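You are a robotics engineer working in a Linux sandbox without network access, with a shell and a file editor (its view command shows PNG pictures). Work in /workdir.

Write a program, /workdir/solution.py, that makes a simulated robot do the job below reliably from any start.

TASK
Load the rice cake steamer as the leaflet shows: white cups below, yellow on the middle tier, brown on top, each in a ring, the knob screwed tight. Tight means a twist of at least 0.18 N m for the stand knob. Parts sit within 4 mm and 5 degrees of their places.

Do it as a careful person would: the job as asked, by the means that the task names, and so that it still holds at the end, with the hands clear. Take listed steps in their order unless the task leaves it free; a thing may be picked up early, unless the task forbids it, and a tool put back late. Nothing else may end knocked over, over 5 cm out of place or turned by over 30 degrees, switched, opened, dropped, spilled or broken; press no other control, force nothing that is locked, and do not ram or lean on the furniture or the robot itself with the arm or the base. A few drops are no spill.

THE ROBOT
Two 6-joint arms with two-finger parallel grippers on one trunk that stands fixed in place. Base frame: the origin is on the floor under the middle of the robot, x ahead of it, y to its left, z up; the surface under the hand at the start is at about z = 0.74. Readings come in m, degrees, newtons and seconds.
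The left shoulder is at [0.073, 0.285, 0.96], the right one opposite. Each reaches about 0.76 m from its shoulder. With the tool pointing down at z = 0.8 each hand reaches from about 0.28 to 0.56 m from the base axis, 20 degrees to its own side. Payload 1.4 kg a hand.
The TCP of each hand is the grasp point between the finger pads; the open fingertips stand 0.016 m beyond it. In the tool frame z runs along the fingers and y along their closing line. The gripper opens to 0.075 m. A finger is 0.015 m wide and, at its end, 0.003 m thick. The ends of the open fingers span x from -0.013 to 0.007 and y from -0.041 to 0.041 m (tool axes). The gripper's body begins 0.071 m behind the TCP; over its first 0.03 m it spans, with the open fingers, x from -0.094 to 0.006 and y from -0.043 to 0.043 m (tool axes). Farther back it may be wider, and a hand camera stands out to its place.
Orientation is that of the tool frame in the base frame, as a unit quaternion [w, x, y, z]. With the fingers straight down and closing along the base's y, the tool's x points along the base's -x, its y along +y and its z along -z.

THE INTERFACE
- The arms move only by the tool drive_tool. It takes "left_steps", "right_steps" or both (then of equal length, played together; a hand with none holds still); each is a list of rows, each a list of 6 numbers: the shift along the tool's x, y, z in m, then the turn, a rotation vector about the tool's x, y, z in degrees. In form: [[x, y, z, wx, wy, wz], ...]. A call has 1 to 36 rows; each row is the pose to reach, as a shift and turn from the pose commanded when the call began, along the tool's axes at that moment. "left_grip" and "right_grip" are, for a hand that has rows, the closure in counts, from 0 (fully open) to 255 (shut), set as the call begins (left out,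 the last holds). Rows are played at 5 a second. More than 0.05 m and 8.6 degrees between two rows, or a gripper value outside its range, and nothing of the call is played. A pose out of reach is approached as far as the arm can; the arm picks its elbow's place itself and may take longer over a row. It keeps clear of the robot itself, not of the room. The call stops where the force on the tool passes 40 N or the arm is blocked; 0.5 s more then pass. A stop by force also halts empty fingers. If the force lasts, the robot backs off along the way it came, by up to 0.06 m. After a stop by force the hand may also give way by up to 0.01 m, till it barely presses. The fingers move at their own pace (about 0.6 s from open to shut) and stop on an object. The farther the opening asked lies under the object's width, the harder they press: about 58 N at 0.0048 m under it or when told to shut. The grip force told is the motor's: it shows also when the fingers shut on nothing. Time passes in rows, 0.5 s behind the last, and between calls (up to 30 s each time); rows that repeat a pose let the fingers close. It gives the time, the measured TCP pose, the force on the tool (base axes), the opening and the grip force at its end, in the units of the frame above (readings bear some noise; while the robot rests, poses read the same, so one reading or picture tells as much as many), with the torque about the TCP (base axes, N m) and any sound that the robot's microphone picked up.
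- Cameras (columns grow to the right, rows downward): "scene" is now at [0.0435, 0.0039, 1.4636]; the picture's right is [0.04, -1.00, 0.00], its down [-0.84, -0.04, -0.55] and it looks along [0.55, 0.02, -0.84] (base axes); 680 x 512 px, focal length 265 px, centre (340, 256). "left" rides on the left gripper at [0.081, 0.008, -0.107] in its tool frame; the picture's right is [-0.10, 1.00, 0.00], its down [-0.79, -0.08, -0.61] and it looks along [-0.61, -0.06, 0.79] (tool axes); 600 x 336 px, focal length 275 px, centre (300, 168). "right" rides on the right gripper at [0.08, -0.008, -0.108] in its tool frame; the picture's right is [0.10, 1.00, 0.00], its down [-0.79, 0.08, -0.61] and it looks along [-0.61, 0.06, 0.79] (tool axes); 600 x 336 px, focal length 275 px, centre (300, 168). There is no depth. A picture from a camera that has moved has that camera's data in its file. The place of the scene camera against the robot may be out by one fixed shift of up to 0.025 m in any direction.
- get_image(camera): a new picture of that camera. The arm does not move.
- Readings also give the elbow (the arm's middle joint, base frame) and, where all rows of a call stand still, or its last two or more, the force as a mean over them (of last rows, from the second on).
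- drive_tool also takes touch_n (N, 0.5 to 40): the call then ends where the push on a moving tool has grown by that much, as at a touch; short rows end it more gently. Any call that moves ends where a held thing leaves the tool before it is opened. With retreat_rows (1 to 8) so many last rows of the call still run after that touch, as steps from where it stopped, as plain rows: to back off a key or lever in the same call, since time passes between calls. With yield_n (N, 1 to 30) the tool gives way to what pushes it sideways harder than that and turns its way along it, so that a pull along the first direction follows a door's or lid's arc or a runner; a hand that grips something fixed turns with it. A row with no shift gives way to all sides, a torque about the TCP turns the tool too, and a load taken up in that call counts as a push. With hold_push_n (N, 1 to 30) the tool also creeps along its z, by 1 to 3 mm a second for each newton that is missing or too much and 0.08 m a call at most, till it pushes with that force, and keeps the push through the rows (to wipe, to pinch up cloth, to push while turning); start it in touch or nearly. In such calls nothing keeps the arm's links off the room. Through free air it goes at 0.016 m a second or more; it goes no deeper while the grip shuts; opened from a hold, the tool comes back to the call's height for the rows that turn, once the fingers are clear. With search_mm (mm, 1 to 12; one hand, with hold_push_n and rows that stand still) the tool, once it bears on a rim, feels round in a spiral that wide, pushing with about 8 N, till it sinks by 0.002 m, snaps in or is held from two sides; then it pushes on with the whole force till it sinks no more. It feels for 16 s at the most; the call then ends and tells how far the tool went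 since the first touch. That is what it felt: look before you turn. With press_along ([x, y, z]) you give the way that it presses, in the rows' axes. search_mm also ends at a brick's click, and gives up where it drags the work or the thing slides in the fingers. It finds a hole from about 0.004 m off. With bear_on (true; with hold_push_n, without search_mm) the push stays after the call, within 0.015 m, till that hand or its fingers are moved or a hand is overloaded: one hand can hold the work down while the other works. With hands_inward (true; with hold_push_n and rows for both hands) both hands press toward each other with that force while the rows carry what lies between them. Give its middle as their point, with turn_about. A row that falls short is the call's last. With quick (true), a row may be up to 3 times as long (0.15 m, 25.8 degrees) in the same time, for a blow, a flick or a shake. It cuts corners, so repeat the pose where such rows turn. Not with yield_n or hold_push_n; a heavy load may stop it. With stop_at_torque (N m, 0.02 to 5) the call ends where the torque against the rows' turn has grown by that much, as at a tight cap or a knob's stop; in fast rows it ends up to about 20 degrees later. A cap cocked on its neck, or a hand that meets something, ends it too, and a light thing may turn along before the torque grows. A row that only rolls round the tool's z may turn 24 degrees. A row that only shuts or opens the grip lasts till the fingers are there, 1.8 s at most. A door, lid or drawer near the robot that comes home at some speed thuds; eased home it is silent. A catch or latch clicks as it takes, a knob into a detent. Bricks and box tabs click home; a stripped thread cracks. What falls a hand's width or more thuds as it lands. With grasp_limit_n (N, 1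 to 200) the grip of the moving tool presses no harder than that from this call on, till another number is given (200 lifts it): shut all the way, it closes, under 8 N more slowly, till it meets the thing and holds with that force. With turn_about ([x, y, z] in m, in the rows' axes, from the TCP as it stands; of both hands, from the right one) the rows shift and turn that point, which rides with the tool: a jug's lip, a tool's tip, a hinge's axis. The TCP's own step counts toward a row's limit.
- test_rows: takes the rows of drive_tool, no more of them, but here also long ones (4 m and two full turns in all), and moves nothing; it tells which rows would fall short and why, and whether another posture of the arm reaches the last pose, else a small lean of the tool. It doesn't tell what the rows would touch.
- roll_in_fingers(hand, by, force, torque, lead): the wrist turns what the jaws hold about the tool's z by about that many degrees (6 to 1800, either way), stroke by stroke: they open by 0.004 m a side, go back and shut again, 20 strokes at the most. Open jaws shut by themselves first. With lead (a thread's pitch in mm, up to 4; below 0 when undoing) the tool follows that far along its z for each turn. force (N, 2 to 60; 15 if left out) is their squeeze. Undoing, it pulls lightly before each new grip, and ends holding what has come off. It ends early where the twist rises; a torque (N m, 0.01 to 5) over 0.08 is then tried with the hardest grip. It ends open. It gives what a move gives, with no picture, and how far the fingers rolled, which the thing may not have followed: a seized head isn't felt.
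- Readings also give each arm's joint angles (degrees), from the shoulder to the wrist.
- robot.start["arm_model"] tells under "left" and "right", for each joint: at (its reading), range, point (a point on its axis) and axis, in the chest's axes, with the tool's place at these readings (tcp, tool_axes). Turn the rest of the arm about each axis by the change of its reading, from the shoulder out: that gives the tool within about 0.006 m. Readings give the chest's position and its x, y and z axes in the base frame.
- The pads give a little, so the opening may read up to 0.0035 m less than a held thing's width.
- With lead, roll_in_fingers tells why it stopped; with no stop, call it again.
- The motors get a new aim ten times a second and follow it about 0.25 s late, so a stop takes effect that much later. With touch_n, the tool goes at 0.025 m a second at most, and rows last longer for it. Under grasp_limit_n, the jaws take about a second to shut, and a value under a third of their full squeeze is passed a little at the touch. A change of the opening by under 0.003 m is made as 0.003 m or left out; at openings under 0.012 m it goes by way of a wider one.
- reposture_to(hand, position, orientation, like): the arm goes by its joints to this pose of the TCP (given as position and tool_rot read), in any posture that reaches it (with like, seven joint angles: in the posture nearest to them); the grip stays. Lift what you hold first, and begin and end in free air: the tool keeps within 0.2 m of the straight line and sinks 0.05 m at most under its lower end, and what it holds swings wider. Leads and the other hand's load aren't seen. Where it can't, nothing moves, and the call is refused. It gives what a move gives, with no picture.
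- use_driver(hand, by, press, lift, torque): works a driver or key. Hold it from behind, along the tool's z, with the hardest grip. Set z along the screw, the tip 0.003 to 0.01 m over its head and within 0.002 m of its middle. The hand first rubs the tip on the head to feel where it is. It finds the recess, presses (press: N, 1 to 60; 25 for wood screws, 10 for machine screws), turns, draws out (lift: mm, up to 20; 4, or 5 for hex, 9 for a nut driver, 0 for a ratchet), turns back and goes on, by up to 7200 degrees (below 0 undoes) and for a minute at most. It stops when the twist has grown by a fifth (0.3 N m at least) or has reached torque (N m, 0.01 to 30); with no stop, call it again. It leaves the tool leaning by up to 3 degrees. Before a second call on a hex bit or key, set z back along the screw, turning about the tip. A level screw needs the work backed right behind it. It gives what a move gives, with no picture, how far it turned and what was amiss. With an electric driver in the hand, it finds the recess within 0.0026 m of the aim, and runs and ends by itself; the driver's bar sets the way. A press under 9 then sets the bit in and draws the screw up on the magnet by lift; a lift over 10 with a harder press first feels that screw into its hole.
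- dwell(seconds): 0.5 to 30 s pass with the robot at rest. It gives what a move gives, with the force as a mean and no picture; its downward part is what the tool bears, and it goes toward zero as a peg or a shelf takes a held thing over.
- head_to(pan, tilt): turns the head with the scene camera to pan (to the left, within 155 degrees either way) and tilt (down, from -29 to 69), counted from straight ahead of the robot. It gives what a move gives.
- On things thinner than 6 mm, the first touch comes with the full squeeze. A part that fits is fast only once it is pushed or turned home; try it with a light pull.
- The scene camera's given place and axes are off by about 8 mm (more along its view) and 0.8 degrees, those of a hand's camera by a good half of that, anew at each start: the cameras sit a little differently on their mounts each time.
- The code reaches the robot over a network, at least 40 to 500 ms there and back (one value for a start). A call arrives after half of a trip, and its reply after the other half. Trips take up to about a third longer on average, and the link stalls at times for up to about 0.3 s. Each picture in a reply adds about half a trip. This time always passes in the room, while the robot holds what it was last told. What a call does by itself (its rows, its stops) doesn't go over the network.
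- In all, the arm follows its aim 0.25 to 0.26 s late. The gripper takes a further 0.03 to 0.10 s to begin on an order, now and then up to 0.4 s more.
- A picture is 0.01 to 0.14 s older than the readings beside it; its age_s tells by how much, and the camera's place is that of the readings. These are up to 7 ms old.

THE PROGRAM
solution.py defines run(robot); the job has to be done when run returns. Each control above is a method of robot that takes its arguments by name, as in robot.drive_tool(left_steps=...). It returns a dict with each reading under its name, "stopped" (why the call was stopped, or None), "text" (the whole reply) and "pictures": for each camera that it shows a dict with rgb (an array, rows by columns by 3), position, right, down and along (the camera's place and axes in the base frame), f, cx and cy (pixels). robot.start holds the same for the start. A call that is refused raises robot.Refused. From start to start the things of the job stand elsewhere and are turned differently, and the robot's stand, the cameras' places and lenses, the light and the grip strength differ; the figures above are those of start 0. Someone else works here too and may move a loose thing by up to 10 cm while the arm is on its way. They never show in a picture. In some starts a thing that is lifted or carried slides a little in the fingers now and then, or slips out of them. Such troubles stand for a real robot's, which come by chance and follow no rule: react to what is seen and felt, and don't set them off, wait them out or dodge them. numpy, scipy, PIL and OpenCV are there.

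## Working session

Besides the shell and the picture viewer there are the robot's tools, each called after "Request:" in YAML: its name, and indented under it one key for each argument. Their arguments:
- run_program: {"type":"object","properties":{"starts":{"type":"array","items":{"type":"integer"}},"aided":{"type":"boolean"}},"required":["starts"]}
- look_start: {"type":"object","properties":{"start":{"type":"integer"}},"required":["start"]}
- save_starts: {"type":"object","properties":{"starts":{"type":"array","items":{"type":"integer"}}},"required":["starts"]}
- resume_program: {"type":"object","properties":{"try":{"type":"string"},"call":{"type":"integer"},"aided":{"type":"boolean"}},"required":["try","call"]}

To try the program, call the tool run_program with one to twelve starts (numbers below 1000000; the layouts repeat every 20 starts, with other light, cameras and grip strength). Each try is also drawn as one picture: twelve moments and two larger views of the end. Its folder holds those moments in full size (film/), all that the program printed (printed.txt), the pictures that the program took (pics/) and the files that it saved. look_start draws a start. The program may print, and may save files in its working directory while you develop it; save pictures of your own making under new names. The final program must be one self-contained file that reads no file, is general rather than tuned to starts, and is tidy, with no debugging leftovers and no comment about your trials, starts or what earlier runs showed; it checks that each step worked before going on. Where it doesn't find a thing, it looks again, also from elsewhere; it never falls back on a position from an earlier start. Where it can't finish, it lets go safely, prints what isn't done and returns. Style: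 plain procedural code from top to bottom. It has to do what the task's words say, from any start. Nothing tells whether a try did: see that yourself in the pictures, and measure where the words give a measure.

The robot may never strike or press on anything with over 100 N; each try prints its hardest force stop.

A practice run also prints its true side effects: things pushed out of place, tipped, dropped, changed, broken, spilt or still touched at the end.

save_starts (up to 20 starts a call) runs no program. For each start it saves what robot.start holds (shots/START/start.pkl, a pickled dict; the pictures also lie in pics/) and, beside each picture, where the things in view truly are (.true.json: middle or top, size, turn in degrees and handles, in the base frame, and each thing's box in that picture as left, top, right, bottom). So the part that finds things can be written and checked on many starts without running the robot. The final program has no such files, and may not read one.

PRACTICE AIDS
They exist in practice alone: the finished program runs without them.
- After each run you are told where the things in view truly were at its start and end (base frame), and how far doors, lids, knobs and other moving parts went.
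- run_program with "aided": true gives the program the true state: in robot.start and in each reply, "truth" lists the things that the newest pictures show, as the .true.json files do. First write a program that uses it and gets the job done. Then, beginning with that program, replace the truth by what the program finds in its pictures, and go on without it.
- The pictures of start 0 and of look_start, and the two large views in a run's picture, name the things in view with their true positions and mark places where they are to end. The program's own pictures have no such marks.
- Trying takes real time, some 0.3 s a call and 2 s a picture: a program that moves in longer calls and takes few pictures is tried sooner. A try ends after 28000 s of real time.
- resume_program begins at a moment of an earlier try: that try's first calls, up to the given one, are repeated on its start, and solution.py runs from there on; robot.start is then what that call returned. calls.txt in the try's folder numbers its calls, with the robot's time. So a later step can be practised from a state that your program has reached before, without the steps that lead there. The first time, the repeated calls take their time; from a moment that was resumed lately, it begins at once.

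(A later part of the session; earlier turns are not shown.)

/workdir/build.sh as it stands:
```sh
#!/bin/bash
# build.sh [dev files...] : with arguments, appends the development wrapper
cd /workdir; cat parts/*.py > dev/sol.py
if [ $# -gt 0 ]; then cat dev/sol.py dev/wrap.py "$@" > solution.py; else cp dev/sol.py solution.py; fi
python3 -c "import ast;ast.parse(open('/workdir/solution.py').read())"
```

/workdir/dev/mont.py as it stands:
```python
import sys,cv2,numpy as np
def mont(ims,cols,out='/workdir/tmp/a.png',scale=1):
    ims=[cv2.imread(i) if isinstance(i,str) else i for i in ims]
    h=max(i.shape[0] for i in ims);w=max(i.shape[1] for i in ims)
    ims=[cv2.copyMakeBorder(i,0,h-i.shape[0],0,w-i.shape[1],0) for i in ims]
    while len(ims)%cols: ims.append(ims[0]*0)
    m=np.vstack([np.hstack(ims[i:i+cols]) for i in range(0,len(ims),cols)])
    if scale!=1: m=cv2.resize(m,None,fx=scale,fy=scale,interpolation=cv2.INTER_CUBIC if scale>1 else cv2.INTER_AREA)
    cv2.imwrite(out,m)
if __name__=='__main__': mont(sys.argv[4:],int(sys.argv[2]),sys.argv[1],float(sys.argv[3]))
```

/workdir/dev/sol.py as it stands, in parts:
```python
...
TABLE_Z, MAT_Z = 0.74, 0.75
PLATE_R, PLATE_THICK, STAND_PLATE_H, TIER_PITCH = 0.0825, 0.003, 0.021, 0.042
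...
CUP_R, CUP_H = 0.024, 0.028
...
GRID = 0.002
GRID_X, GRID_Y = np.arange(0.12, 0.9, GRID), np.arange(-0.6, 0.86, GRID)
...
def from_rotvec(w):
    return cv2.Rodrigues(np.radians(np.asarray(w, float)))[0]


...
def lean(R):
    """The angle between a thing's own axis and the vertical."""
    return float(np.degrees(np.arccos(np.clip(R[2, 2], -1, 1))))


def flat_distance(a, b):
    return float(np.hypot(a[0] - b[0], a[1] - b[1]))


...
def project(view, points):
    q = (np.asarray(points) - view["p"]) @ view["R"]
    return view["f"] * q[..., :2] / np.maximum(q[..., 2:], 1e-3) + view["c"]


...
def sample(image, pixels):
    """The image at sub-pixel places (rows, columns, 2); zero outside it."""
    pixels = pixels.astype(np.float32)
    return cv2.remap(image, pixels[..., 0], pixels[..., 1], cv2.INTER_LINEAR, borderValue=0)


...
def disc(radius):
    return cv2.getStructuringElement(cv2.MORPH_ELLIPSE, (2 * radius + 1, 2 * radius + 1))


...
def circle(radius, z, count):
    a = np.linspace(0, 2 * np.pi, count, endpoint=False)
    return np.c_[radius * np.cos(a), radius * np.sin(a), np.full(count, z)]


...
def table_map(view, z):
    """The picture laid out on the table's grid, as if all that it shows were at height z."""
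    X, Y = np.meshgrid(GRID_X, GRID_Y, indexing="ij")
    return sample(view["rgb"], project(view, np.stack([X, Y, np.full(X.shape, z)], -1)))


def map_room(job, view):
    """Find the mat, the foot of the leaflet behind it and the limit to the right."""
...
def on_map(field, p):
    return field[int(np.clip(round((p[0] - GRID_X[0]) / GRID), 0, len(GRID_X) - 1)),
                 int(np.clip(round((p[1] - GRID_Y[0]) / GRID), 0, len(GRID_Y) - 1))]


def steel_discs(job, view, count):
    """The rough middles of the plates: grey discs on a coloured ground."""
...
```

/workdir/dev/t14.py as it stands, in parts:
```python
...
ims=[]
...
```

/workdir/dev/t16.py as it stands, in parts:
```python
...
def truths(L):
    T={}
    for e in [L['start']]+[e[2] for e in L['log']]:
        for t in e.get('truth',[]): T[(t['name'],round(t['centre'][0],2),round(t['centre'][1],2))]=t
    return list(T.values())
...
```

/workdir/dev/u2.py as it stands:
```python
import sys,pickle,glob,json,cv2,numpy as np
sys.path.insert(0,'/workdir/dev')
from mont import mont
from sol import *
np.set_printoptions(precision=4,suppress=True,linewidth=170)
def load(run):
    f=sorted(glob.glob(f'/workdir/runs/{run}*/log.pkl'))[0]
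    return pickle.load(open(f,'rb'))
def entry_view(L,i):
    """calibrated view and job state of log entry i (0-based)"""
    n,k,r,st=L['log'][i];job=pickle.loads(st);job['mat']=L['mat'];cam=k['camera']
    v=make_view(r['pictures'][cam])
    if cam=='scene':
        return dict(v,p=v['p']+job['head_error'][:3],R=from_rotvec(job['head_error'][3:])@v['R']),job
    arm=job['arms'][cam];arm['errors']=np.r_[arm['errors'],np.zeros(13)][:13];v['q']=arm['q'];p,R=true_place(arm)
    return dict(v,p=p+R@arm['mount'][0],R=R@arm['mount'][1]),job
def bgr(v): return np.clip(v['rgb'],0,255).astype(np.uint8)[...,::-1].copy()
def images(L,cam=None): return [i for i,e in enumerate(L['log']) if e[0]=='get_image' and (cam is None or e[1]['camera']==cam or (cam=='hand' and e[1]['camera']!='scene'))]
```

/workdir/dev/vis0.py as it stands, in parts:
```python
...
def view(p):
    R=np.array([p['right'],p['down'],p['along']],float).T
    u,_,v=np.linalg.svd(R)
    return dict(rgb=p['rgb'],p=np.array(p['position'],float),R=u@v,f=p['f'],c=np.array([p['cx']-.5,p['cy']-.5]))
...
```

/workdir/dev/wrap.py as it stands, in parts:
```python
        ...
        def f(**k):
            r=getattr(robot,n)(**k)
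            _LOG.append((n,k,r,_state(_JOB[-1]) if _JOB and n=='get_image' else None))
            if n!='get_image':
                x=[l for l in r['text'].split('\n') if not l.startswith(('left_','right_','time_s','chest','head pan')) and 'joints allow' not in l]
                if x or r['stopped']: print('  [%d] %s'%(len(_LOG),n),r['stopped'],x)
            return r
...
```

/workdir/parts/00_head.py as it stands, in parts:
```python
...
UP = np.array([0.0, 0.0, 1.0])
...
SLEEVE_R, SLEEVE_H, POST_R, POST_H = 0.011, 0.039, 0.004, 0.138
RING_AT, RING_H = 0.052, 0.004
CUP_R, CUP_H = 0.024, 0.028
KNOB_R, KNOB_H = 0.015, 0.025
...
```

View /workdir/tmp/a.png

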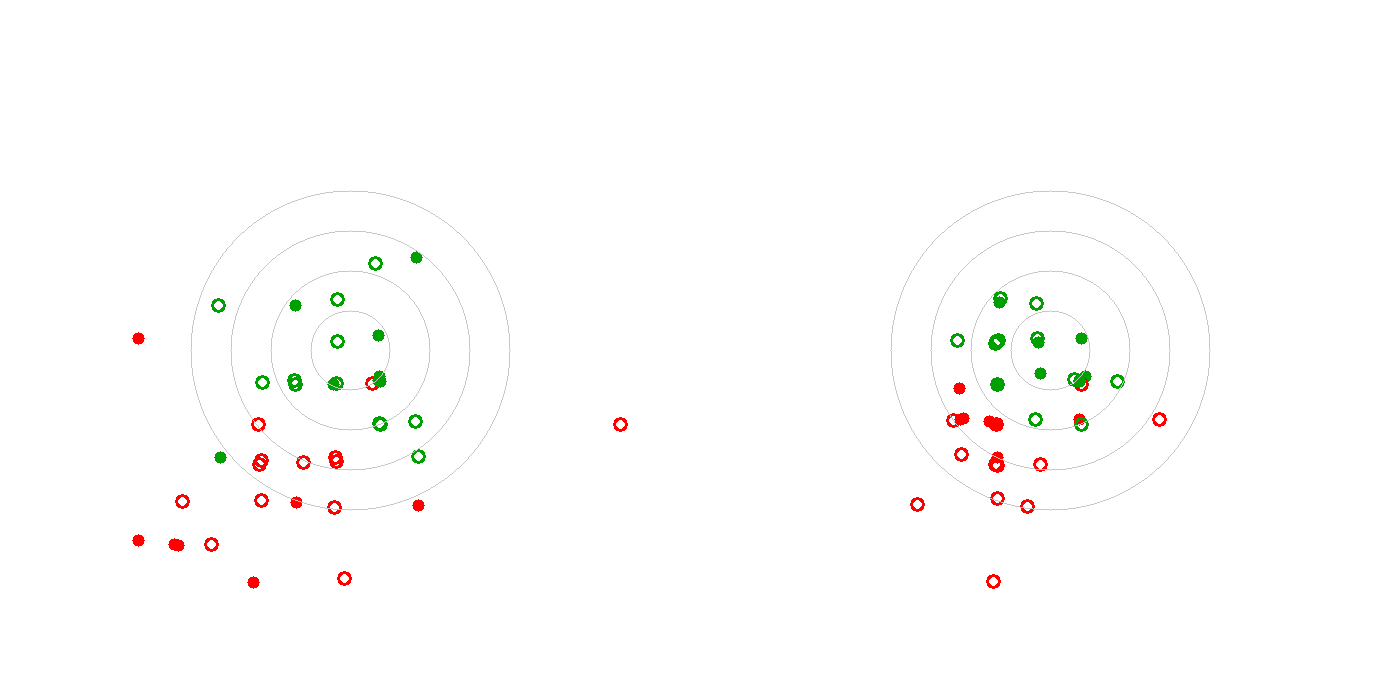

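```bash
cd /workdir; cat dev/t16.py dev/t14.py | head -60; cat > parts/25_rims.py <<'E'
def edge_field(view, blur):
    """For each pixel, the strength of its colour edge by direction, relative to the strongest edge nearby."""
    if blur not in view.setdefault("edges", {}):
        image = cv2.GaussianBlur(np.sqrt(view["rgb"] / view["rgb"].mean() + 0.05), (0, 0), blur)
        gx, gy = [cv2.Scharr(image, cv2.CV_32F, i, 1 - i, scale=(blur + 0.6) / 32) for i in (1, 0)]
        tensor = np.dstack([(gx * gx).sum(2), 2 * (gx * gy).sum(2), (gy * gy).sum(2)])
        strongest = cv2.dilate(tensor[..., 0] + tensor[..., 2], disc(int(2 * blur + 1)))
        view["edges"][blur] = tensor / (strongest + 0.03 ** 2)[..., None]
    return view["edges"][blur]


def rim_marks(view, centres, axes, blur=0.5, spokes=48):
    """How well the picture shows a cup's lip at each of these centres, with each of these axes."""
    c, n = ((centres - view["p"]) @ view["R"]).astype(np.float32), (axes @ view["R"]).astype(np.float32)
    n = np.broadcast_to(n, c.shape)
    a = np.cross(n, c + [1e-4, 0, 0])
    a /= np.linalg.norm(a, axis=1)[:, None]
    angle = (np.arange(spokes) + 0.5) * 2 * np.pi / spokes
    cos, sin, b = np.cos(angle)[:, None], np.sin(angle)[:, None], np.cross(n, a)
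    point = c[:, None] + LIP_R * (cos * a[:, None] + sin * b[:, None])
    along = cos * b[:, None] - sin * a[:, None]
    depth = np.maximum(point[..., 2:], 0.02)
    pixels = point[..., :2] / depth
    normal = (along[..., :2] - pixels * along[..., 2:])[..., ::-1] * [1, -1]
    normal /= np.linalg.norm(normal, axis=2)[..., None] + 1e-9
    pixels = view["f"] * pixels + view["c"]
    half = np.maximum(view["f"] * LIP_HALF / depth, 0.5) * normal
    nx, ny = normal[..., 0], normal[..., 1]
    marks = 0
    for side in (-1, 1):
        t = sample(edge_field(view, blur), pixels + side * half)
        across = t[..., 0] * nx * nx + t[..., 1] * nx * ny + t[..., 2] * ny * ny
        marks += (2 * across - t[..., 0] - t[..., 2]) / np.sqrt(t[..., 0] + t[..., 2] + 0.02)
    return marks.mean(1) / 2


def axes_along(axis):
    """The axes of a thing that leans so that its own vertical is this axis."""
    pivot = np.cross(UP, axis)
    return from_rotvec(pivot / (np.linalg.norm(pivot) + 1e-12) * np.degrees(np.arccos(np.clip(axis[2], -1, 1))))


def fit_rim(view, p, R, spread, tilt):
    """The cup near a believed pose that best fits the picture, with its mark."""
    rng = np.random.default_rng(0)
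    scale = np.r_[np.broadcast_to(spread, 3), [np.radians(tilt)] * 2]
    mean, root = np.zeros(5), np.eye(5)
    coarse = view["f"] * scale[:2].max() / np.linalg.norm(p - view["p"]) > 3
    for count, blur in [(3000, 1.5), (500, 1.5)] * int(coarse) + [(1000, 0.5)] + [(300, 0.5)] * 6:
        x = mean + rng.normal(size=(count, 5)) @ root.T
        axes = R[:, 2] + (x * scale)[:, 3:] @ R[:, :2].T
        marks = rim_marks(view, p + (x * scale)[:, :3], axes / np.linalg.norm(axes, axis=1)[:, None], blur)
        best = x[np.argsort(0.004 * (x ** 2).sum(1) - marks)[:30]]
        mean, root = best[:10].mean(0), np.linalg.cholesky(1.3 * np.cov(best.T) + 1e-5 * np.eye(5))
    axis = R[:, 2] + R[:, :2] @ (mean * scale)[3:]
    axis /= np.linalg.norm(axis)
    p = p + (mean * scale)[:3]
    return {"kind": "cup", "p": p, "R": axes_along(axis), "mark": rim_marks(view, p[None], axis)[0]}


E
sed -i 's/^CUP_R, CUP_H = 0.024, 0.028/CUP_R, CUP_H, LIP_R, LIP_HALF = 0.024, 0.028, 0.0232, 0.0008/; s/^RING_AT, RING_H = 0.052, 0.004/RING_AT, RING_H = 0.052, 0.005/' parts/00_head.py; ./build.sh; cd dev; cat > t22.py <<'E'
from u2 import *
import time
L=load('016');job=pickle.loads(L['end']);ims=[]
rng=np.random.default_rng(1)
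for i,tag in job['tags'].items():
    v,jb=entry_view(L,i);c,tl=tag[2]
    t=time.time();f=fit_rim(v,c+UP*0.0135+rng.normal(size=3)*0.002,np.eye(3),[0.004,0.004,0.003],7)
    mid=f['p']-f['R'][:,2]*0.0132
    print(i,tag[0],((mid-c)*1000).round(1),'tilt %.1f true %d mark %.2f'%(lean(f['R']),tl,f['mark']),'%.2fs'%(time.time()-t))
    cc=project(v,f['p']).astype(int);a=cv2.copyMakeBorder(bgr(v),80,80,80,80,0)[cc[1]+20:cc[1]+140,cc[0]+10:cc[0]+150]
    S=2.2;a=cv2.resize(a,None,fx=S,fy=S,interpolation=cv2.INTER_CUBIC)
    for u in project(v,f['p']+circle(LIP_R,0,24)@f['R'].T): cv2.circle(a,tuple(np.round(((u-cc+[70,60]+0.5)*S-0.5)*8).astype(int)),8,(0,0,255),-1,cv2.LINE_AA,3)
    cv2.putText(a,'%d %s'%(i,tag[0]),(5,20),0,0.6,(0,255,0),2);ims.append(a)
mont(ims[:20],5)
E
python3 t22.py
```

```text
from u2 import *
def truths(L):
    T={}
    for e in [L['start']]+[e[2] for e in L['log']]:
        for t in e.get('truth',[]): T[(t['name'],round(t['centre'][0],2),round(t['centre'][1],2))]=t
    return list(T.values())
if __name__=='__main__':
  for f in sorted(glob.glob('/workdir/runs/012*')):
    L=load(f.split('/')[-1]);i=images(L,'scene')[0];v,job=entry_view(L,i)
    im=cv2.GaussianBlur(table_map(v,0.765),(0,0),1)+6;u=np.log(im[...,0]/im[...,2]);g=np.log(im[...,1]/np.sqrt(im[...,0]*im[...,2]))
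    reg=u[50:270,100:560];um,uw=np.percentile(reg,12),np.percentile(reg,80)
    o=[]
    for t in truths(L):
        if 'steamer' in t['name']:
            a,b=int((t['centre'][0]-0.12)/GRID),int((t['centre'][1]+0.6)/GRID);o.append((np.median(u[a-20:a+20,b-20:b+20])-um)/(uw-um))
    print(f[-2:],'%.2f %.2f'%(um,uw),np.round(o,2),np.histogram((reg-um)/(uw-um),np.arange(-0.3,1.31,0.1))[0]//1000)
from u2 import *
ims=[]
for f in sorted(glob.glob('/workdir/runs/012*')):
    L=load(f.split('/')[-1]);i=images(L,'scene')[0];v,job=entry_view(L,i)
    ok=map_room(job,v);m=steel_discs(job,v,3)
    im=np.clip(table_map(v,0.765),0,255).astype(np.uint8)[...,::-1].copy()
    cs,_=cv2.findContours((job['mat']>0).astype(np.uint8),1,1);cv2.drawContours(im,cs,-1,(0,255,0),1)
    for p in m: cv2.circle(im,(int((p[1]-GRID_Y[0])/GRID),int((p[0]-GRID_X[0])/GRID)),42,(0,0,255),1)
    for j,b in enumerate(job['back']):
        if b<0.89: im[int((b-GRID_X[0])/GRID),j]=(255,0,255)
    im=im[::-1,::-1].copy();cv2.putText(im,f[-2:]+' '+' '.join('%.0f'%post_contrast(v,p) for p in m),(5,20),0,0.7,(255,255,255),2);ims.append(im)
mont(ims,3,scale=0.5)
43 hover [-1.5 -0.7 -2.4] tilt 2.3 true 0 mark 0.71 0.07s
46 around [-1.1 -0.6 -2.9] tilt 1.8 true 0 mark 0.70 0.07s
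52 held [ 0.2 -0.9  0.6] tilt 0.8 true 0 mark 0.59 0.07s
60 around [ 0.9 -0.5 -4.6] tilt 8.3 true 0 mark 0.60 0.07s
83 around [-0.1  1.1 -0.6] tilt 9.1 true 9 mark 0.80 0.07s
95 held [-0.2 -1.3  1.5] tilt 0.9 true 1 mark 0.60 0.07s
102 around [-0.3  1.3  0.5] tilt 8.3 true 8 mark 0.83 0.07s
119 around [-0.4  0.9 -0.3] tilt 8.9 true 9 mark 0.83 0.07s
137 held [-0.6 -1.   0.5] tilt 0.9 true 0 mark 0.57 0.07s
144 around [ 0.7  0.2 -5.4] tilt 7.3 true 0 mark 0.57 0.07s
176 held [ 0.1 -0.6  0.1] tilt 7.8 true 8 mark 0.65 0.07s
183 around [-0.2 -0.8 -3.9] tilt 7.8 true 0 mark 0.59 0.07s
213 around [-0.7  1.7  0.3] tilt 11.8 true 12 mark 0.68 0.07s
217 held [ 0.5 -0.1 -0.3] tilt 10.6 true 11 mark 0.62 0.07s
224 around [ 0.5 -0.6 -4.9] tilt 9.6 true 0 mark 0.60 0.07s
247 around [ 1.  -0.   0.2] tilt 10.8 true 11 mark 0.80 0.07s
258 held [0.2 0.1 0.9] tilt 8.9 true 10 mark 0.68 0.07s
265 around [0.4 1.1 0.2] tilt 0.8 true 0 mark 0.68 0.07s
281 around [ 0.3  1.1 -0.1] tilt 9.0 true 9 mark 0.83 0.07s
303 held [ 1.5  1.4 -1.8] tilt 2.6 true 0 mark 0.60 0.07s
310 around [ 0.1  1.4 -0.2] tilt 0.5 true 0 mark 0.61 0.07s
320 around [0.5 1.2 0.5] tilt 8.4 true 9 mark 0.83 0.07s
336 around [-0.5  1.7  0.6] tilt 8.8 true 9 mark 0.79 0.07s
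347 held [-0.5  0.  -0.5] tilt 11.7 true 12 mark 0.72 0.07s
354 around [ 0.1  0.6 -0. ] tilt 9.0 true 9 mark 0.85 0.07s
370 around [-0.3  0.9 -0.5] tilt 9.3 true 9 mark 0.84 0.07s
386 around [1.  0.6 0.9] tilt 8.5 true 8 mark 0.83 0.07s
```

View /workdir/tmp/a.png

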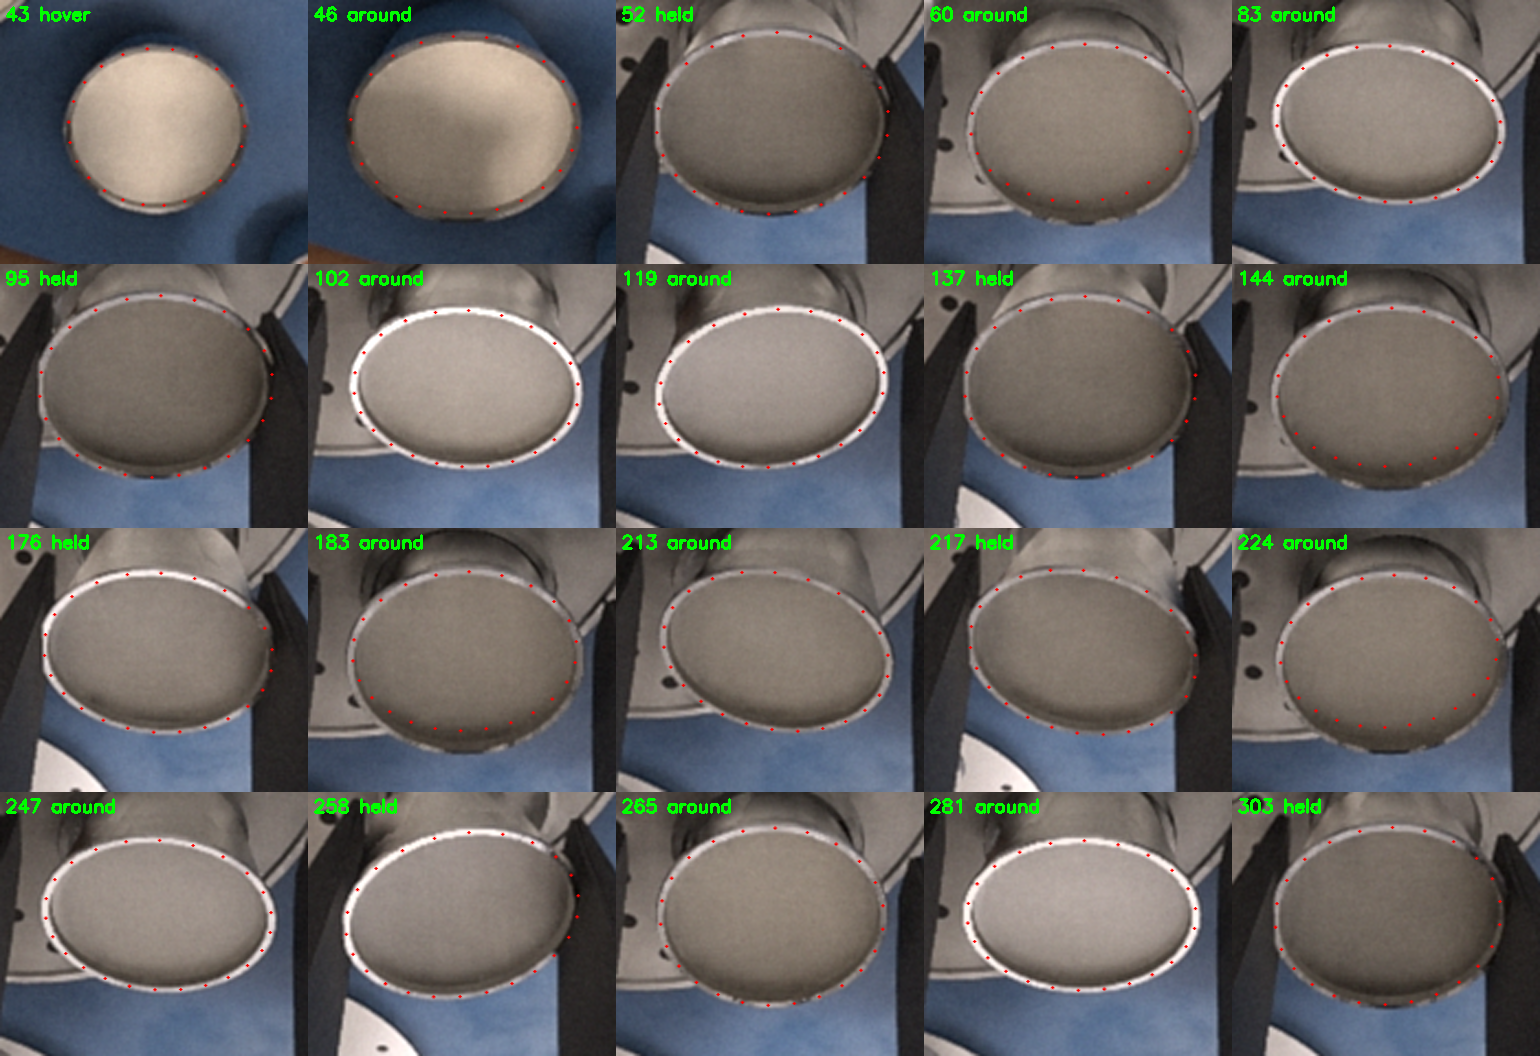

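```bash
cd /workdir; cat > parts/25_rims.py <<'E'
def edge_fields(view):
    """The picture's sharp colour edges as doubled-angle vectors, weak ones raised: as they are, and softened."""
    if "edges" not in view:
        fine, broad = [[cv2.Scharr(cv2.GaussianBlur(np.sqrt(view["rgb"] / view["rgb"].mean() + 0.05), (0, 0), blur),
                                   cv2.CV_32F, i, 1 - i, scale=1 / 32) for i in (1, 0)] for blur in (0.5, 2.5)]
        size, broad_size = [np.sqrt((gx * gx + gy * gy).sum(2)) + 1e-6 for gx, gy in (fine, broad)]
        sharp = np.maximum(size - 0.8 * broad_size, 0)
        sharp /= np.hypot(cv2.dilate(sharp, disc(1)), 0.025)
        gx, gy = fine
        field = np.dstack([(gx * gx - gy * gy).sum(2), 2 * (gx * gy).sum(2)]) * (sharp / size ** 2)[..., None]
        view["edges"] = field, 1.5 * cv2.GaussianBlur(field, (0, 0), 1.8)
    return view["edges"]


def rim_marks(view, centres, axes, soft=False, spokes=48):
    """How well the picture shows a cup's lip at each of these centres, with each of these axes."""
    c = ((centres - view["p"]) @ view["R"]).astype(np.float32)
    n = np.broadcast_to(axes @ view["R"], c.shape).astype(np.float32)
    a = np.cross(n, c + np.float32([1e-4, 0, 0]))
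    a /= np.linalg.norm(a, axis=1)[:, None]
    angle = (np.arange(spokes, dtype=np.float32) + 0.5) * 2 * np.pi / spokes
    cos, sin, a, b = np.cos(angle), np.sin(angle), a.T[..., None], np.cross(n, a).T[..., None]
    point, along = c.T[..., None] + LIP_R * (cos * a + sin * b), cos * b - sin * a
    depth = np.maximum(point[2], 0.02)
    u, v = point[:2] / depth
    nx, ny = along[1] - v * along[2], u * along[2] - along[0]
    length = np.hypot(nx, ny) + 1e-9
    nx, ny, half = nx / length, ny / length, np.maximum(view["f"] * LIP_HALF / depth, 0.5)
    u, v = view["f"] * u + view["c"][0], view["f"] * v + view["c"][1]
    edge = sum(sample(edge_fields(view)[int(soft)], np.dstack([u + side * half * nx, v + side * half * ny])) for side in (-1, 1))
    return (edge[..., 0] * (nx * nx - ny * ny) + edge[..., 1] * 2 * nx * ny).mean(1) / 2


def axes_along(axis):
    """The axes of a thing that leans so that its own vertical is this axis."""
    pivot = np.cross(UP, axis)
    return from_rotvec(pivot / (np.linalg.norm(pivot) + 1e-12) * np.degrees(np.arccos(np.clip(axis[2], -1, 1))))


def fit_rim(view, p, R, spread, tilt):
    """The cup near a believed pose that best fits the picture, with its mark."""
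    rng, scale = np.random.default_rng(0), np.r_[np.broadcast_to(spread, 3), [np.radians(tilt)] * 2]

    def cups(x):
        axes = R[:, 2] + (x * scale)[:, 3:] @ R[:, :2].T
        return p + (x * scale)[:, :3], axes / np.linalg.norm(axes, axis=1)[:, None]

    x = rng.normal(size=(3000, 5))
    for step in range(22):
        soft = step < 3 and np.linalg.norm(p - view["p"]) < 0.4
        x = x[np.argsort(0.004 * (x ** 2).sum(1) - rim_marks(view, *cups(x), soft))[:80 - 3 * step]]
        a, b, c = x[rng.integers(len(x), size=(3, 350))]
        x = np.vstack([x, a + rng.uniform(0.1, 0.7, (350, 1)) * (b - c) + 0.2 * 0.85 ** step * rng.normal(size=a.shape)])
    centres, axes = cups(x[:1])
    return {"kind": "cup", "p": centres[0], "R": axes_along(axes[0]), "mark": rim_marks(view, centres, axes)[0]}


E
./build.sh; cd dev; python3 t22.py
```

```text
43 hover [-1.5 -0.7 -2.5] tilt 2.4 true 0 mark 0.72 0.05s
46 around [-0.6 -0.7 -1.3] tilt 1.3 true 0 mark 0.64 0.05s
52 held [ 0.2 -1.1  0.8] tilt 1.0 true 0 mark 0.60 0.05s
60 around [-0.1  0.7 -0.3] tilt 1.0 true 0 mark 0.62 0.05s
83 around [-0.2  1.  -0.6] tilt 9.2 true 9 mark 0.81 0.05s
95 held [-0.1 -1.3  1.6] tilt 1.0 true 1 mark 0.62 0.05s
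102 around [-0.3  1.3  0.5] tilt 8.3 true 8 mark 0.85 0.05s
119 around [-0.4  0.9 -0.3] tilt 8.9 true 9 mark 0.85 0.05s
137 held [-0.6 -0.8  0.4] tilt 0.5 true 0 mark 0.58 0.05s
144 around [0.3 0.4 0.2] tilt 0.4 true 0 mark 0.61 0.05s
176 held [ 0.1 -1.2  0.7] tilt 8.1 true 8 mark 0.67 0.05s
183 around [-0.5  0.7 -0. ] tilt 0.5 true 0 mark 0.66 0.05s
213 around [-0.6  1.6  0.4] tilt 11.7 true 12 mark 0.72 0.05s
217 held [ 0.5 -0.5 -0.1] tilt 11.0 true 11 mark 0.64 0.05s
224 around [-0.3  1.1 -0.1] tilt 0.2 true 0 mark 0.60 0.05s
247 around [ 1.  -0.1  0.4] tilt 10.9 true 11 mark 0.81 0.05s
258 held [0.4 0.6 0.5] tilt 9.1 true 10 mark 0.70 0.04s
265 around [ 0.5  1.2 -0. ] tilt 0.7 true 0 mark 0.71 0.04s
281 around [ 0.3  1.1 -0.1] tilt 9.0 true 9 mark 0.84 0.04s
303 held [ 1.5  1.  -1.4] tilt 2.6 true 0 mark 0.60 0.04s
310 around [ 0.1  1.1 -0. ] tilt 0.6 true 0 mark 0.63 0.05s
320 around [0.6 1.1 0.6] tilt 8.5 true 9 mark 0.84 0.05s
336 around [-0.5  1.7  0.5] tilt 8.7 true 9 mark 0.81 0.05s
347 held [-0.5  0.1 -0.5] tilt 11.7 true 12 mark 0.72 0.05s
354 around [ 0.1  0.6 -0.1] tilt 9.0 true 9 mark 0.86 0.05s
370 around [-0.3  0.8 -0.5] tilt 9.3 true 9 mark 0.86 0.05s
386 around [1.  0.6 0.8] tilt 8.6 true 8 mark 0.84 0.04s
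```

View /workdir/tmp/a.png

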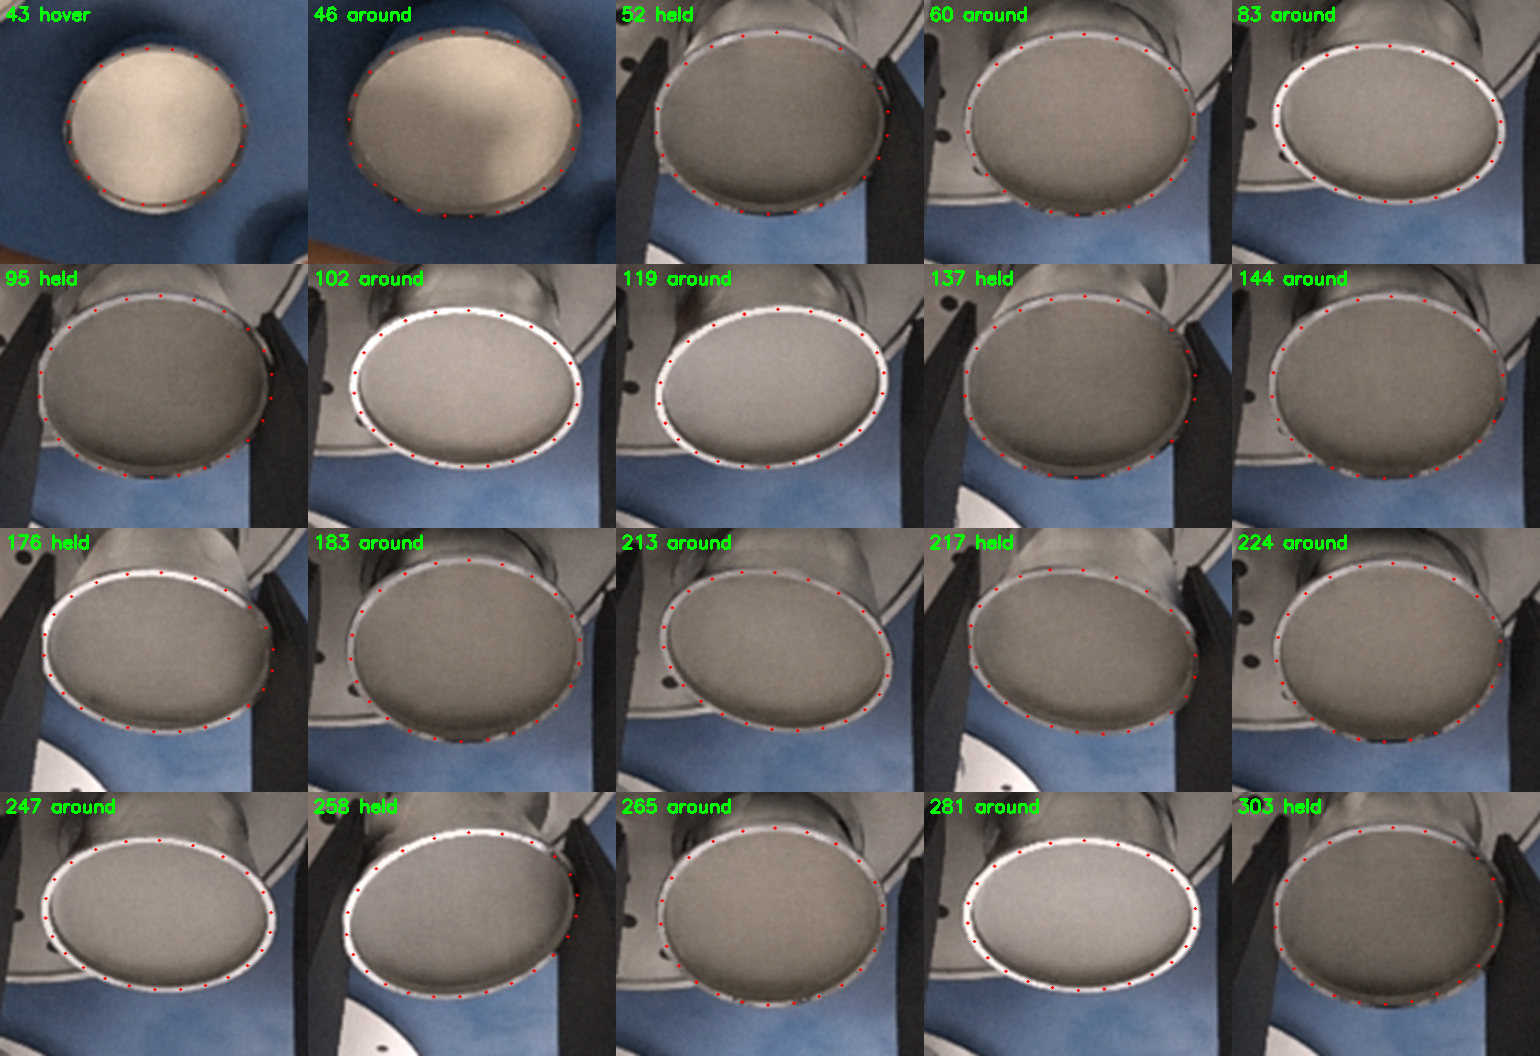

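```bash
cd /workdir; cat > parts/55_find.py <<'E'
# ---------------------------------------------------------------- finding the loose things

def ground_at(job, p):
    return MAT_Z if on_map(job["mat"], p) > 0 else TABLE_Z


def batter_tint(view, cup):
    """The colour inside a cup, as log(red/green) and log(green/blue), and how even it is."""
    inside = cup["p"] + np.vstack([circle(r, 0, 12) for r in (0.004, 0.009, 0.014)]) @ cup["R"].T
    rgb = np.log(sample(view["rgb"], project(view, inside)[None])[0] + 6)
    tints = rgb[:, :2] - rgb[:, 1:]
    return np.median(tints, 0), np.percentile(np.linalg.norm(tints - np.median(tints, 0), axis=1), 70)


def resting_cups(job):
    """Every pose in which a cup can stand: on the mat, on the table, or leaning over the mat's edge."""
    X, Y = np.meshgrid(GRID_X, GRID_Y, indexing="ij")
    mat, outward = job["mat"], -np.dstack(np.gradient(job["mat"], GRID))
    free = (mat > -0.2) & (X < job["back"] - 0.02)
    for plate in [job["stand"]] + [thing for thing in job["things"] if thing["kind"] == "tier"]:
        free &= np.hypot(X - plate["p"][0], Y - plate["p"][1]) > PLATE_R + 0.005
    centres, axes = [], []
    for where, z, slope in ((mat > -0.01, MAT_Z + CUP_H, 0), (mat < -0.01, TABLE_Z + CUP_H, 0), (abs(mat + 0.02) < 0.025, 0.773, 0.38)):
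        where &= free
        centres.append(np.c_[X[where], Y[where], np.full(where.sum(), z)])
        axes.append(np.c_[slope * outward[where], np.ones(where.sum())])
    axes = np.vstack(axes)
    return np.vstack(centres), axes / np.linalg.norm(axes, axis=1)[:, None]


def in_picture(view, points, margin=0):
    pixels = project(view, points)
    return ((pixels > margin) & (pixels < np.array(view["rgb"].shape[1::-1]) - margin)).all(-1)


def find_cups(job, view, least=0.3):
    """The cups that a picture shows on the table."""
    centres, axes = resting_cups(job)
    close = view["p"][2] < 1.3
    sight = view["p"] - centres
    seen = in_picture(view, centres, 8) & ((sight * axes).sum(1) > 0.28 * np.linalg.norm(sight, axis=1))
    centres, axes = centres[seen], axes[seen]
    marks = np.concatenate([rim_marks(view, centres[i:i + 8000], axes[i:i + 8000], close, 24) for i in range(0, len(centres), 8000)])
    cups = []
    for _ in range(24):
        best = marks.argmax()
        cup = fit_rim(view, centres[best], axes_along(axes[best]), [0.002, 0.002, 0.002], 2 if axes[best, 2] > 0.99 else 6)
        marks[np.hypot(*(centres - centres[best]).T[:2]) < 0.04] = -1
        cup["tint"], cup["uneven"] = batter_tint(view, cup)
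        cups.append(cup)
    return cups


E
./build.sh; cd dev; cat > t23.py <<'E'
from u2 import *
from t16 import truths
import time
ims=[];rows=[]
for f in sorted(glob.glob('/workdir/runs/012*')):
    L=load(f.split('/')[-1]);i=images(L,'scene')[0];v,job=entry_view(L,i)
    map_room(job,v);m=steel_discs(job,v,3)
    job['stand']={'p':m[0]};job['things']=[dict(kind='tier',p=p) for p in m[1:]]
    t=time.time();cups=find_cups(job,v);t=time.time()-t
    T=[x for x in truths(L) if 'cup' in x['name']]
    im=np.clip(table_map(v,0.778),0,255).astype(np.uint8)[...,::-1].copy();im=im[::-1,::-1].copy();good=[];bad=[];used=set()
    for c in cups:
        d=[flat_distance(c['p'],x['centre']) for x in T];k=int(np.argmin(d));ok=d[k]<0.035 and k not in used
        if ok: used.add(k);good.append('%s%s%d'%(T[k]['name'][0],'/' if T[k]['tilt'] else '_' if T[k]['centre'][2]<0.76 else '',100*c['mark']));rows.append((T[k]['name'][0],*c['tint'],job['cast'],c['uneven']))
        else: bad.append('%d(%.2f)'%(100*c['mark'],c['uneven']))
        u=(len(GRID_Y)-int((c['p'][1]-GRID_Y[0])/GRID),len(GRID_X)-int((c['p'][0]-GRID_X[0])/GRID))
        cv2.circle(im,u,16,(0,255,0) if ok else (0,0,255),1);cv2.putText(im,'%d'%(100*c['mark']),(u[0]-10,u[1]+5),0,0.45,(0,0,0),1)
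    print(f[-2:],len(T),len(good),' '.join(good),'| false',' '.join(bad[:3]),'%.1fs'%t)
    ims.append(im[60:,80:])
mont(ims,3,scale=0.75)
for c in 'wyb':
    A=np.array([r[1:] for r in rows if r[0]==c]);print(c,A.min(0),A.max(0))
E
python3 t23.py
```

```text
22 12 12 w74 y74 w72 y73 y72 w73 b70 y_69 b66 b64 b61 w56 | false 44(0.17) 42(0.05) 38(0.07) 0.9s
23 12 12 w73 b72 b70 y72 w69 y70 y70 y69 w69 w72 b67 b60 | false 45(0.17) 38(0.04) 35(0.02) 0.9s
25 12 12 y73 w72 y71 w70 y70 b69 w71 w69 y67 b67 b62 b/43 | false 42(0.04) 42(0.18) 40(0.05) 0.9s
26 12 0  | false 71(0.00) 71(0.00) 69(0.01) 0.9s
28 12 12 w75 y77 y75 w74 y75 w74 y74 b71 b70 b58 w61 b/38 | false 37(0.02) 41(0.05) 41(0.15) 1.0s
30 12 6 y74 y74 w72 w70 w69 b/50 | false 74(0.02) 75(0.02) 74(0.00) 0.9s
32 12 12 y73 w72 y71 y73 b70 w70 y71 b68 b64 w67 b59 w64 | false 45(0.16) 43(0.04) 41(0.06) 0.9s
33 12 12 y72 w70 y70 w71 b67 y68 w68 y_67 w69 b63 b61 b52 | false 43(0.20) 39(0.02) 39(0.03) 0.9s
34 12 12 y73 y72 y72 y72 w71 w72 w70 b65 w68 b64 b_52 b49 | false 45(0.17) 41(0.04) 37(0.06) 0.9s
35 12 12 b76 y73 w71 y72 b70 y71 b70 w72 y70 w68 w68 b/38 | false 39(0.04) 37(0.02) 41(0.17) 0.9s
36 12 12 w73 b72 b72 y71 y72 w70 w73 y70 w71 b69 y67 b59 | false 41(0.14) 38(0.06) 39(0.02) 1.0s
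39 12 12 y73 y73 y73 w72 w_70 y71 w72 b66 b66 w69 b62 b_49 | false 39(0.04) 43(0.18) 38(0.03) 0.9s
w [-0.0116  0.0227 -0.0506  0.0035] [0.1211 0.1485 0.2047 0.026 ]
y [ 0.1521  0.9685 -0.0506  0.0109] [0.2881 1.1624 0.2047 0.0455]
b [ 0.3356  0.21   -0.0506  0.0126] [0.5846 0.6805 0.2047 0.1584]
```

View /workdir/tmp/a.png

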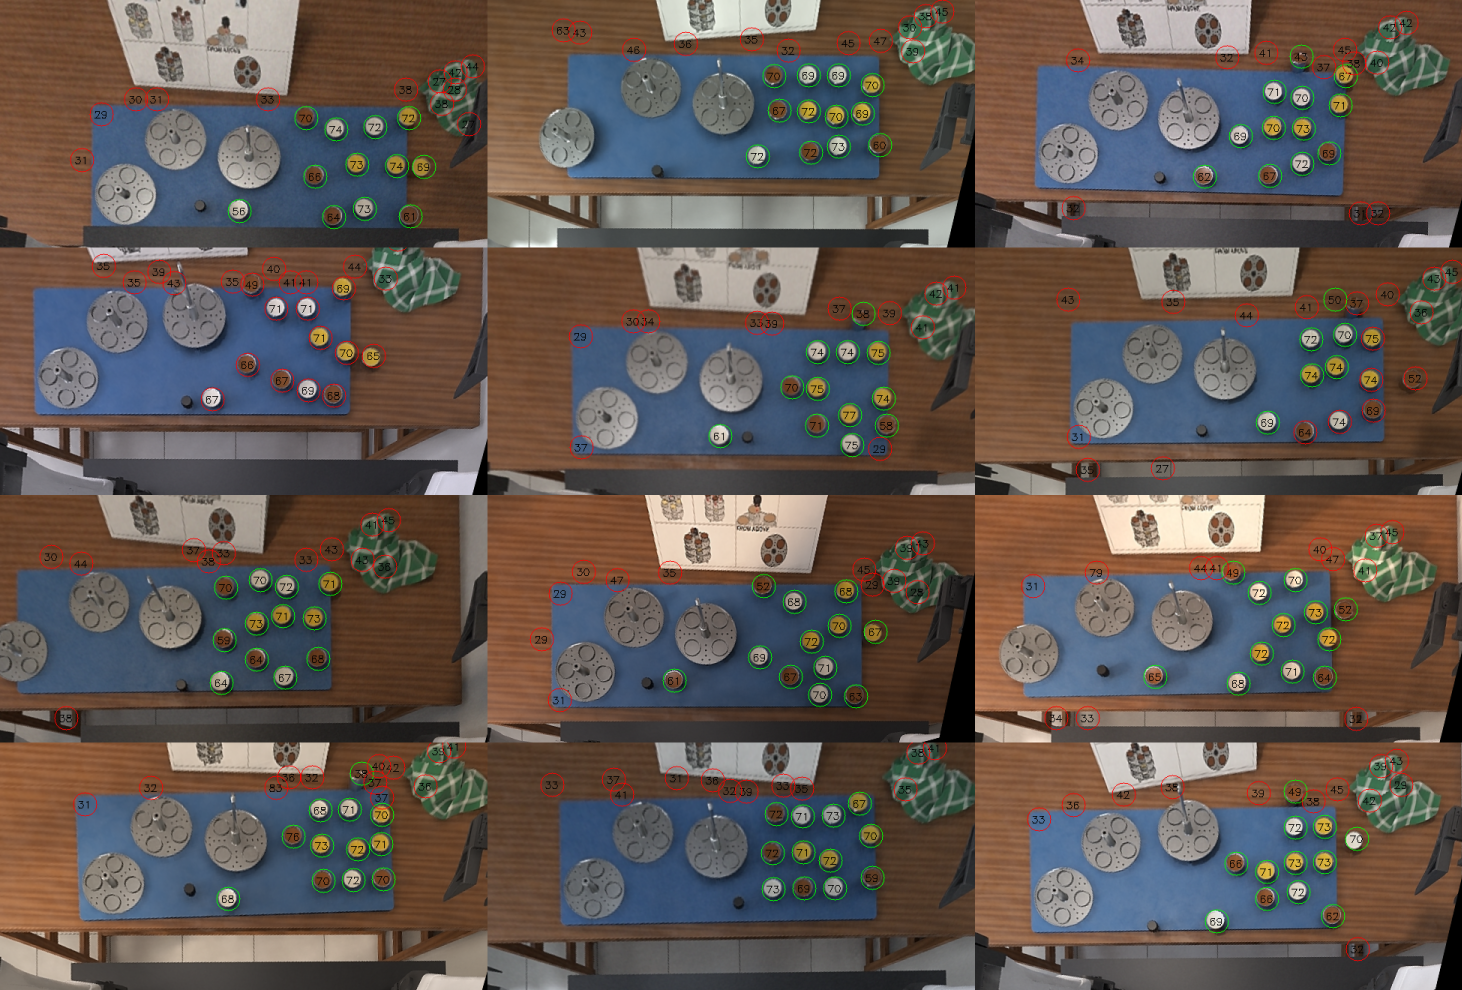

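```bash
cd /workdir; python3 - <<'E'
s=open('parts/25_rims.py').read()
a=s.index('def rim_marks');b=s.index('def axes_along')
s=s[:a]+'''def edge_marks(view, point, along, half, soft):
    """How well the picture shows lines of some half width at points (camera axes) that run along given ways."""
    depth = np.maximum(point[2], 0.02)
    u, v = point[:2] / depth
    nx, ny = along[1] - v * along[2], u * along[2] - along[0]
    length = np.hypot(nx, ny) + 1e-9
    nx, ny, half = nx / length, ny / length, np.maximum(view["f"] * half / depth, 0.5)
    u, v = view["f"] * u + view["c"][0], view["f"] * v + view["c"][1]
    edge = sum(sample(edge_fields(view)[int(soft)], np.dstack([u + side * half * nx, v + side * half * ny])) for side in (-1, 1))
    return (edge[..., 0] * (nx * nx - ny * ny) + edge[..., 1] * 2 * nx * ny).mean(1) / 2


def cup_marks(view, centres, axes, soft=False, spokes=48):
    """How well the picture shows a cup with its rim at each of these centres: its lip and, seen flat, its sides."""
    c = ((centres - view["p"]) @ view["R"]).astype(np.float32)
    n = np.broadcast_to(axes @ view["R"], c.shape).astype(np.float32)
    a = np.cross(n, c + np.float32([1e-4, 0, 0]))
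    a /= np.linalg.norm(a, axis=1)[:, None]
    width = np.clip(-(n * c).sum(1) / np.linalg.norm(c, axis=1), 0.1, 1)[:, None]
    c, n, a, b = [x.T[..., None] for x in (c, n, a, np.cross(n, a))]
    angle = (np.arange(spokes, dtype=np.float32) + 0.5) * 2 * np.pi / spokes
    angle = np.arctan2(np.sqrt(width) * np.sin(angle), np.cos(angle))
    cos, sin = np.cos(angle), np.sin(angle)
    lip = edge_marks(view, c + LIP_R * (cos * a + sin * b), cos * b - sin * a, LIP_HALF, soft)
    side, down = np.repeat(np.float32([-1, 1]), 5), np.tile(np.linspace(0.25, 0.9, 5, dtype=np.float32), 2)
    slant = side * a * (FOOT_R - LIP_R) - n * CUP_H
    wall = edge_marks(view, c + side * a * LIP_R + down * slant, slant, 0, soft)
    return lip + np.clip(0.6 - width[:, 0], 0, 0.35) * (wall - lip)


'''+s[b:]
s=s.replace('rim_marks','cup_marks').replace('fit_rim','fit_cup')
open('parts/25_rims.py','w').write(s)
E
sed -i 's/rim_marks/cup_marks/; s/fit_rim/fit_cup/' parts/55_find.py dev/t22.py; sed -i 's/^CUP_R, CUP_H, LIP_R, LIP_HALF = .*/CUP_R, CUP_H, FOOT_R, LIP_R, LIP_HALF = 0.024, 0.028, 0.0188, 0.0232, 0.0008/' parts/00_head.py; ./build.sh; cd dev; python3 t22.py | head -8; python3 - <<'E'
s=open('t23.py').read()
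s=s.replace("    im=np.clip(table_map","    P=np.array([x['centre'] for x in T]);C=np.array([c['p'] for c in cups[:9]]);D=(C[:,None]-P[None]);sh=np.median(D[np.arange(9),np.linalg.norm(D,axis=2).argmin(1)],0)\n    im=np.clip(table_map").replace("flat_distance(c['p'],x","flat_distance(c['p']-sh,x").replace("d[k]<0.035","d[k]<0.03").replace("bad[:3]","sorted(bad)[::-1][:4]")
open('t23.py','w').write(s)
E
python3 t23.py
```

```text
43 hover [-1.5 -0.6 -2.7] tilt 2.4 true 0 mark 0.72 0.07s
46 around [-0.6 -0.7 -1.3] tilt 1.2 true 0 mark 0.65 0.06s
52 held [ 0.3 -0.7  0.4] tilt 0.6 true 0 mark 0.61 0.06s
60 around [-0.1  0.7 -0.2] tilt 0.9 true 0 mark 0.62 0.06s
83 around [-0.2  1.  -0.5] tilt 9.3 true 9 mark 0.83 0.06s
95 held [ 0.3  1.3 -1.5] tilt 0.8 true 1 mark 0.60 0.05s
102 around [-0.3  1.3  0.5] tilt 8.2 true 8 mark 0.85 0.05s
119 around [-0.4  1.1 -0.5] tilt 8.9 true 9 mark 0.85 0.06s
22 12 12 w74 y74 w71 y71 y73 b70 w73 y_69 b66 b64 b60 w56 | false 45(0.05) 44(0.16) 38(0.07) 31(0.02) 1.2s
23 12 12 w73 b72 y70 y72 b71 y70 y69 w69 w69 w73 b67 b59 | false 43(0.16) 40(0.04) 38(0.02) 32(0.13) 1.2s
25 12 12 y73 w72 y72 y71 w70 w69 w70 b68 y67 b67 b61 b/39 | false 43(0.03) 42(0.17) 40(0.05) 33(0.13) 1.2s
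26 12 12 w70 w71 y69 y71 y70 b67 w69 b67 b66 y_64 w66 b49 | false 45(0.16) 42(0.04) 34(0.04) 34(0.01) 1.3s
28 12 12 w75 y76 y75 w74 y75 w74 y73 b71 b70 b59 w61 b/32 | false 43(0.04) 42(0.05) 41(0.14) 38(0.02) 1.2s
30 12 12 y73 y74 y74 y73 w71 w74 w70 b68 b65 w68 b_52 b/31 | false 44(0.03) 43(0.17) 36(0.04) 34(0.17) 1.2s
32 12 12 y73 y73 b70 w72 y71 w70 y71 b67 b64 w67 w64 b59 | false 45(0.17) 43(0.04) 42(0.06) 39(0.01) 1.2s
33 12 12 y72 y71 w70 w71 y69 b67 w67 y_67 w69 b62 b63 b53 | false 44(0.20) 40(0.04) 39(0.02) 31(0.01) 1.2s
34 12 12 y72 y73 y72 y72 w71 w72 b65 w70 w68 b65 b_52 b49 | false 44(0.16) 40(0.04) 39(0.06) 33(0.01) 1.2s
35 12 12 b76 y72 y73 w71 y71 b69 w72 b71 y70 w68 w68 b/31 | false 41(0.04) 37(0.14) 37(0.03) 35(0.02) 1.2s
36 12 12 w73 b72 b72 y72 y71 w73 y70 w70 w71 b70 y67 b60 | false 40(0.14) 39(0.06) 35(0.03) 35(0.03) 1.2s
39 12 12 y73 y73 y73 w71 w_70 w72 y72 b66 w69 b66 b62 b_48 | false 43(0.19) 41(0.04) 40(0.04) 32(0.24) 1.2s
w [-0.0114  0.0091 -0.0506  0.0036] [0.121  0.1488 0.2047 0.0261]
y [ 0.152   0.9131 -0.0506  0.0104] [0.2881 1.1618 0.2047 0.0452]
b [-0.2515 -0.2703 -0.0506  0.0134] [0.5853 0.6808 0.2047 0.1717]
```

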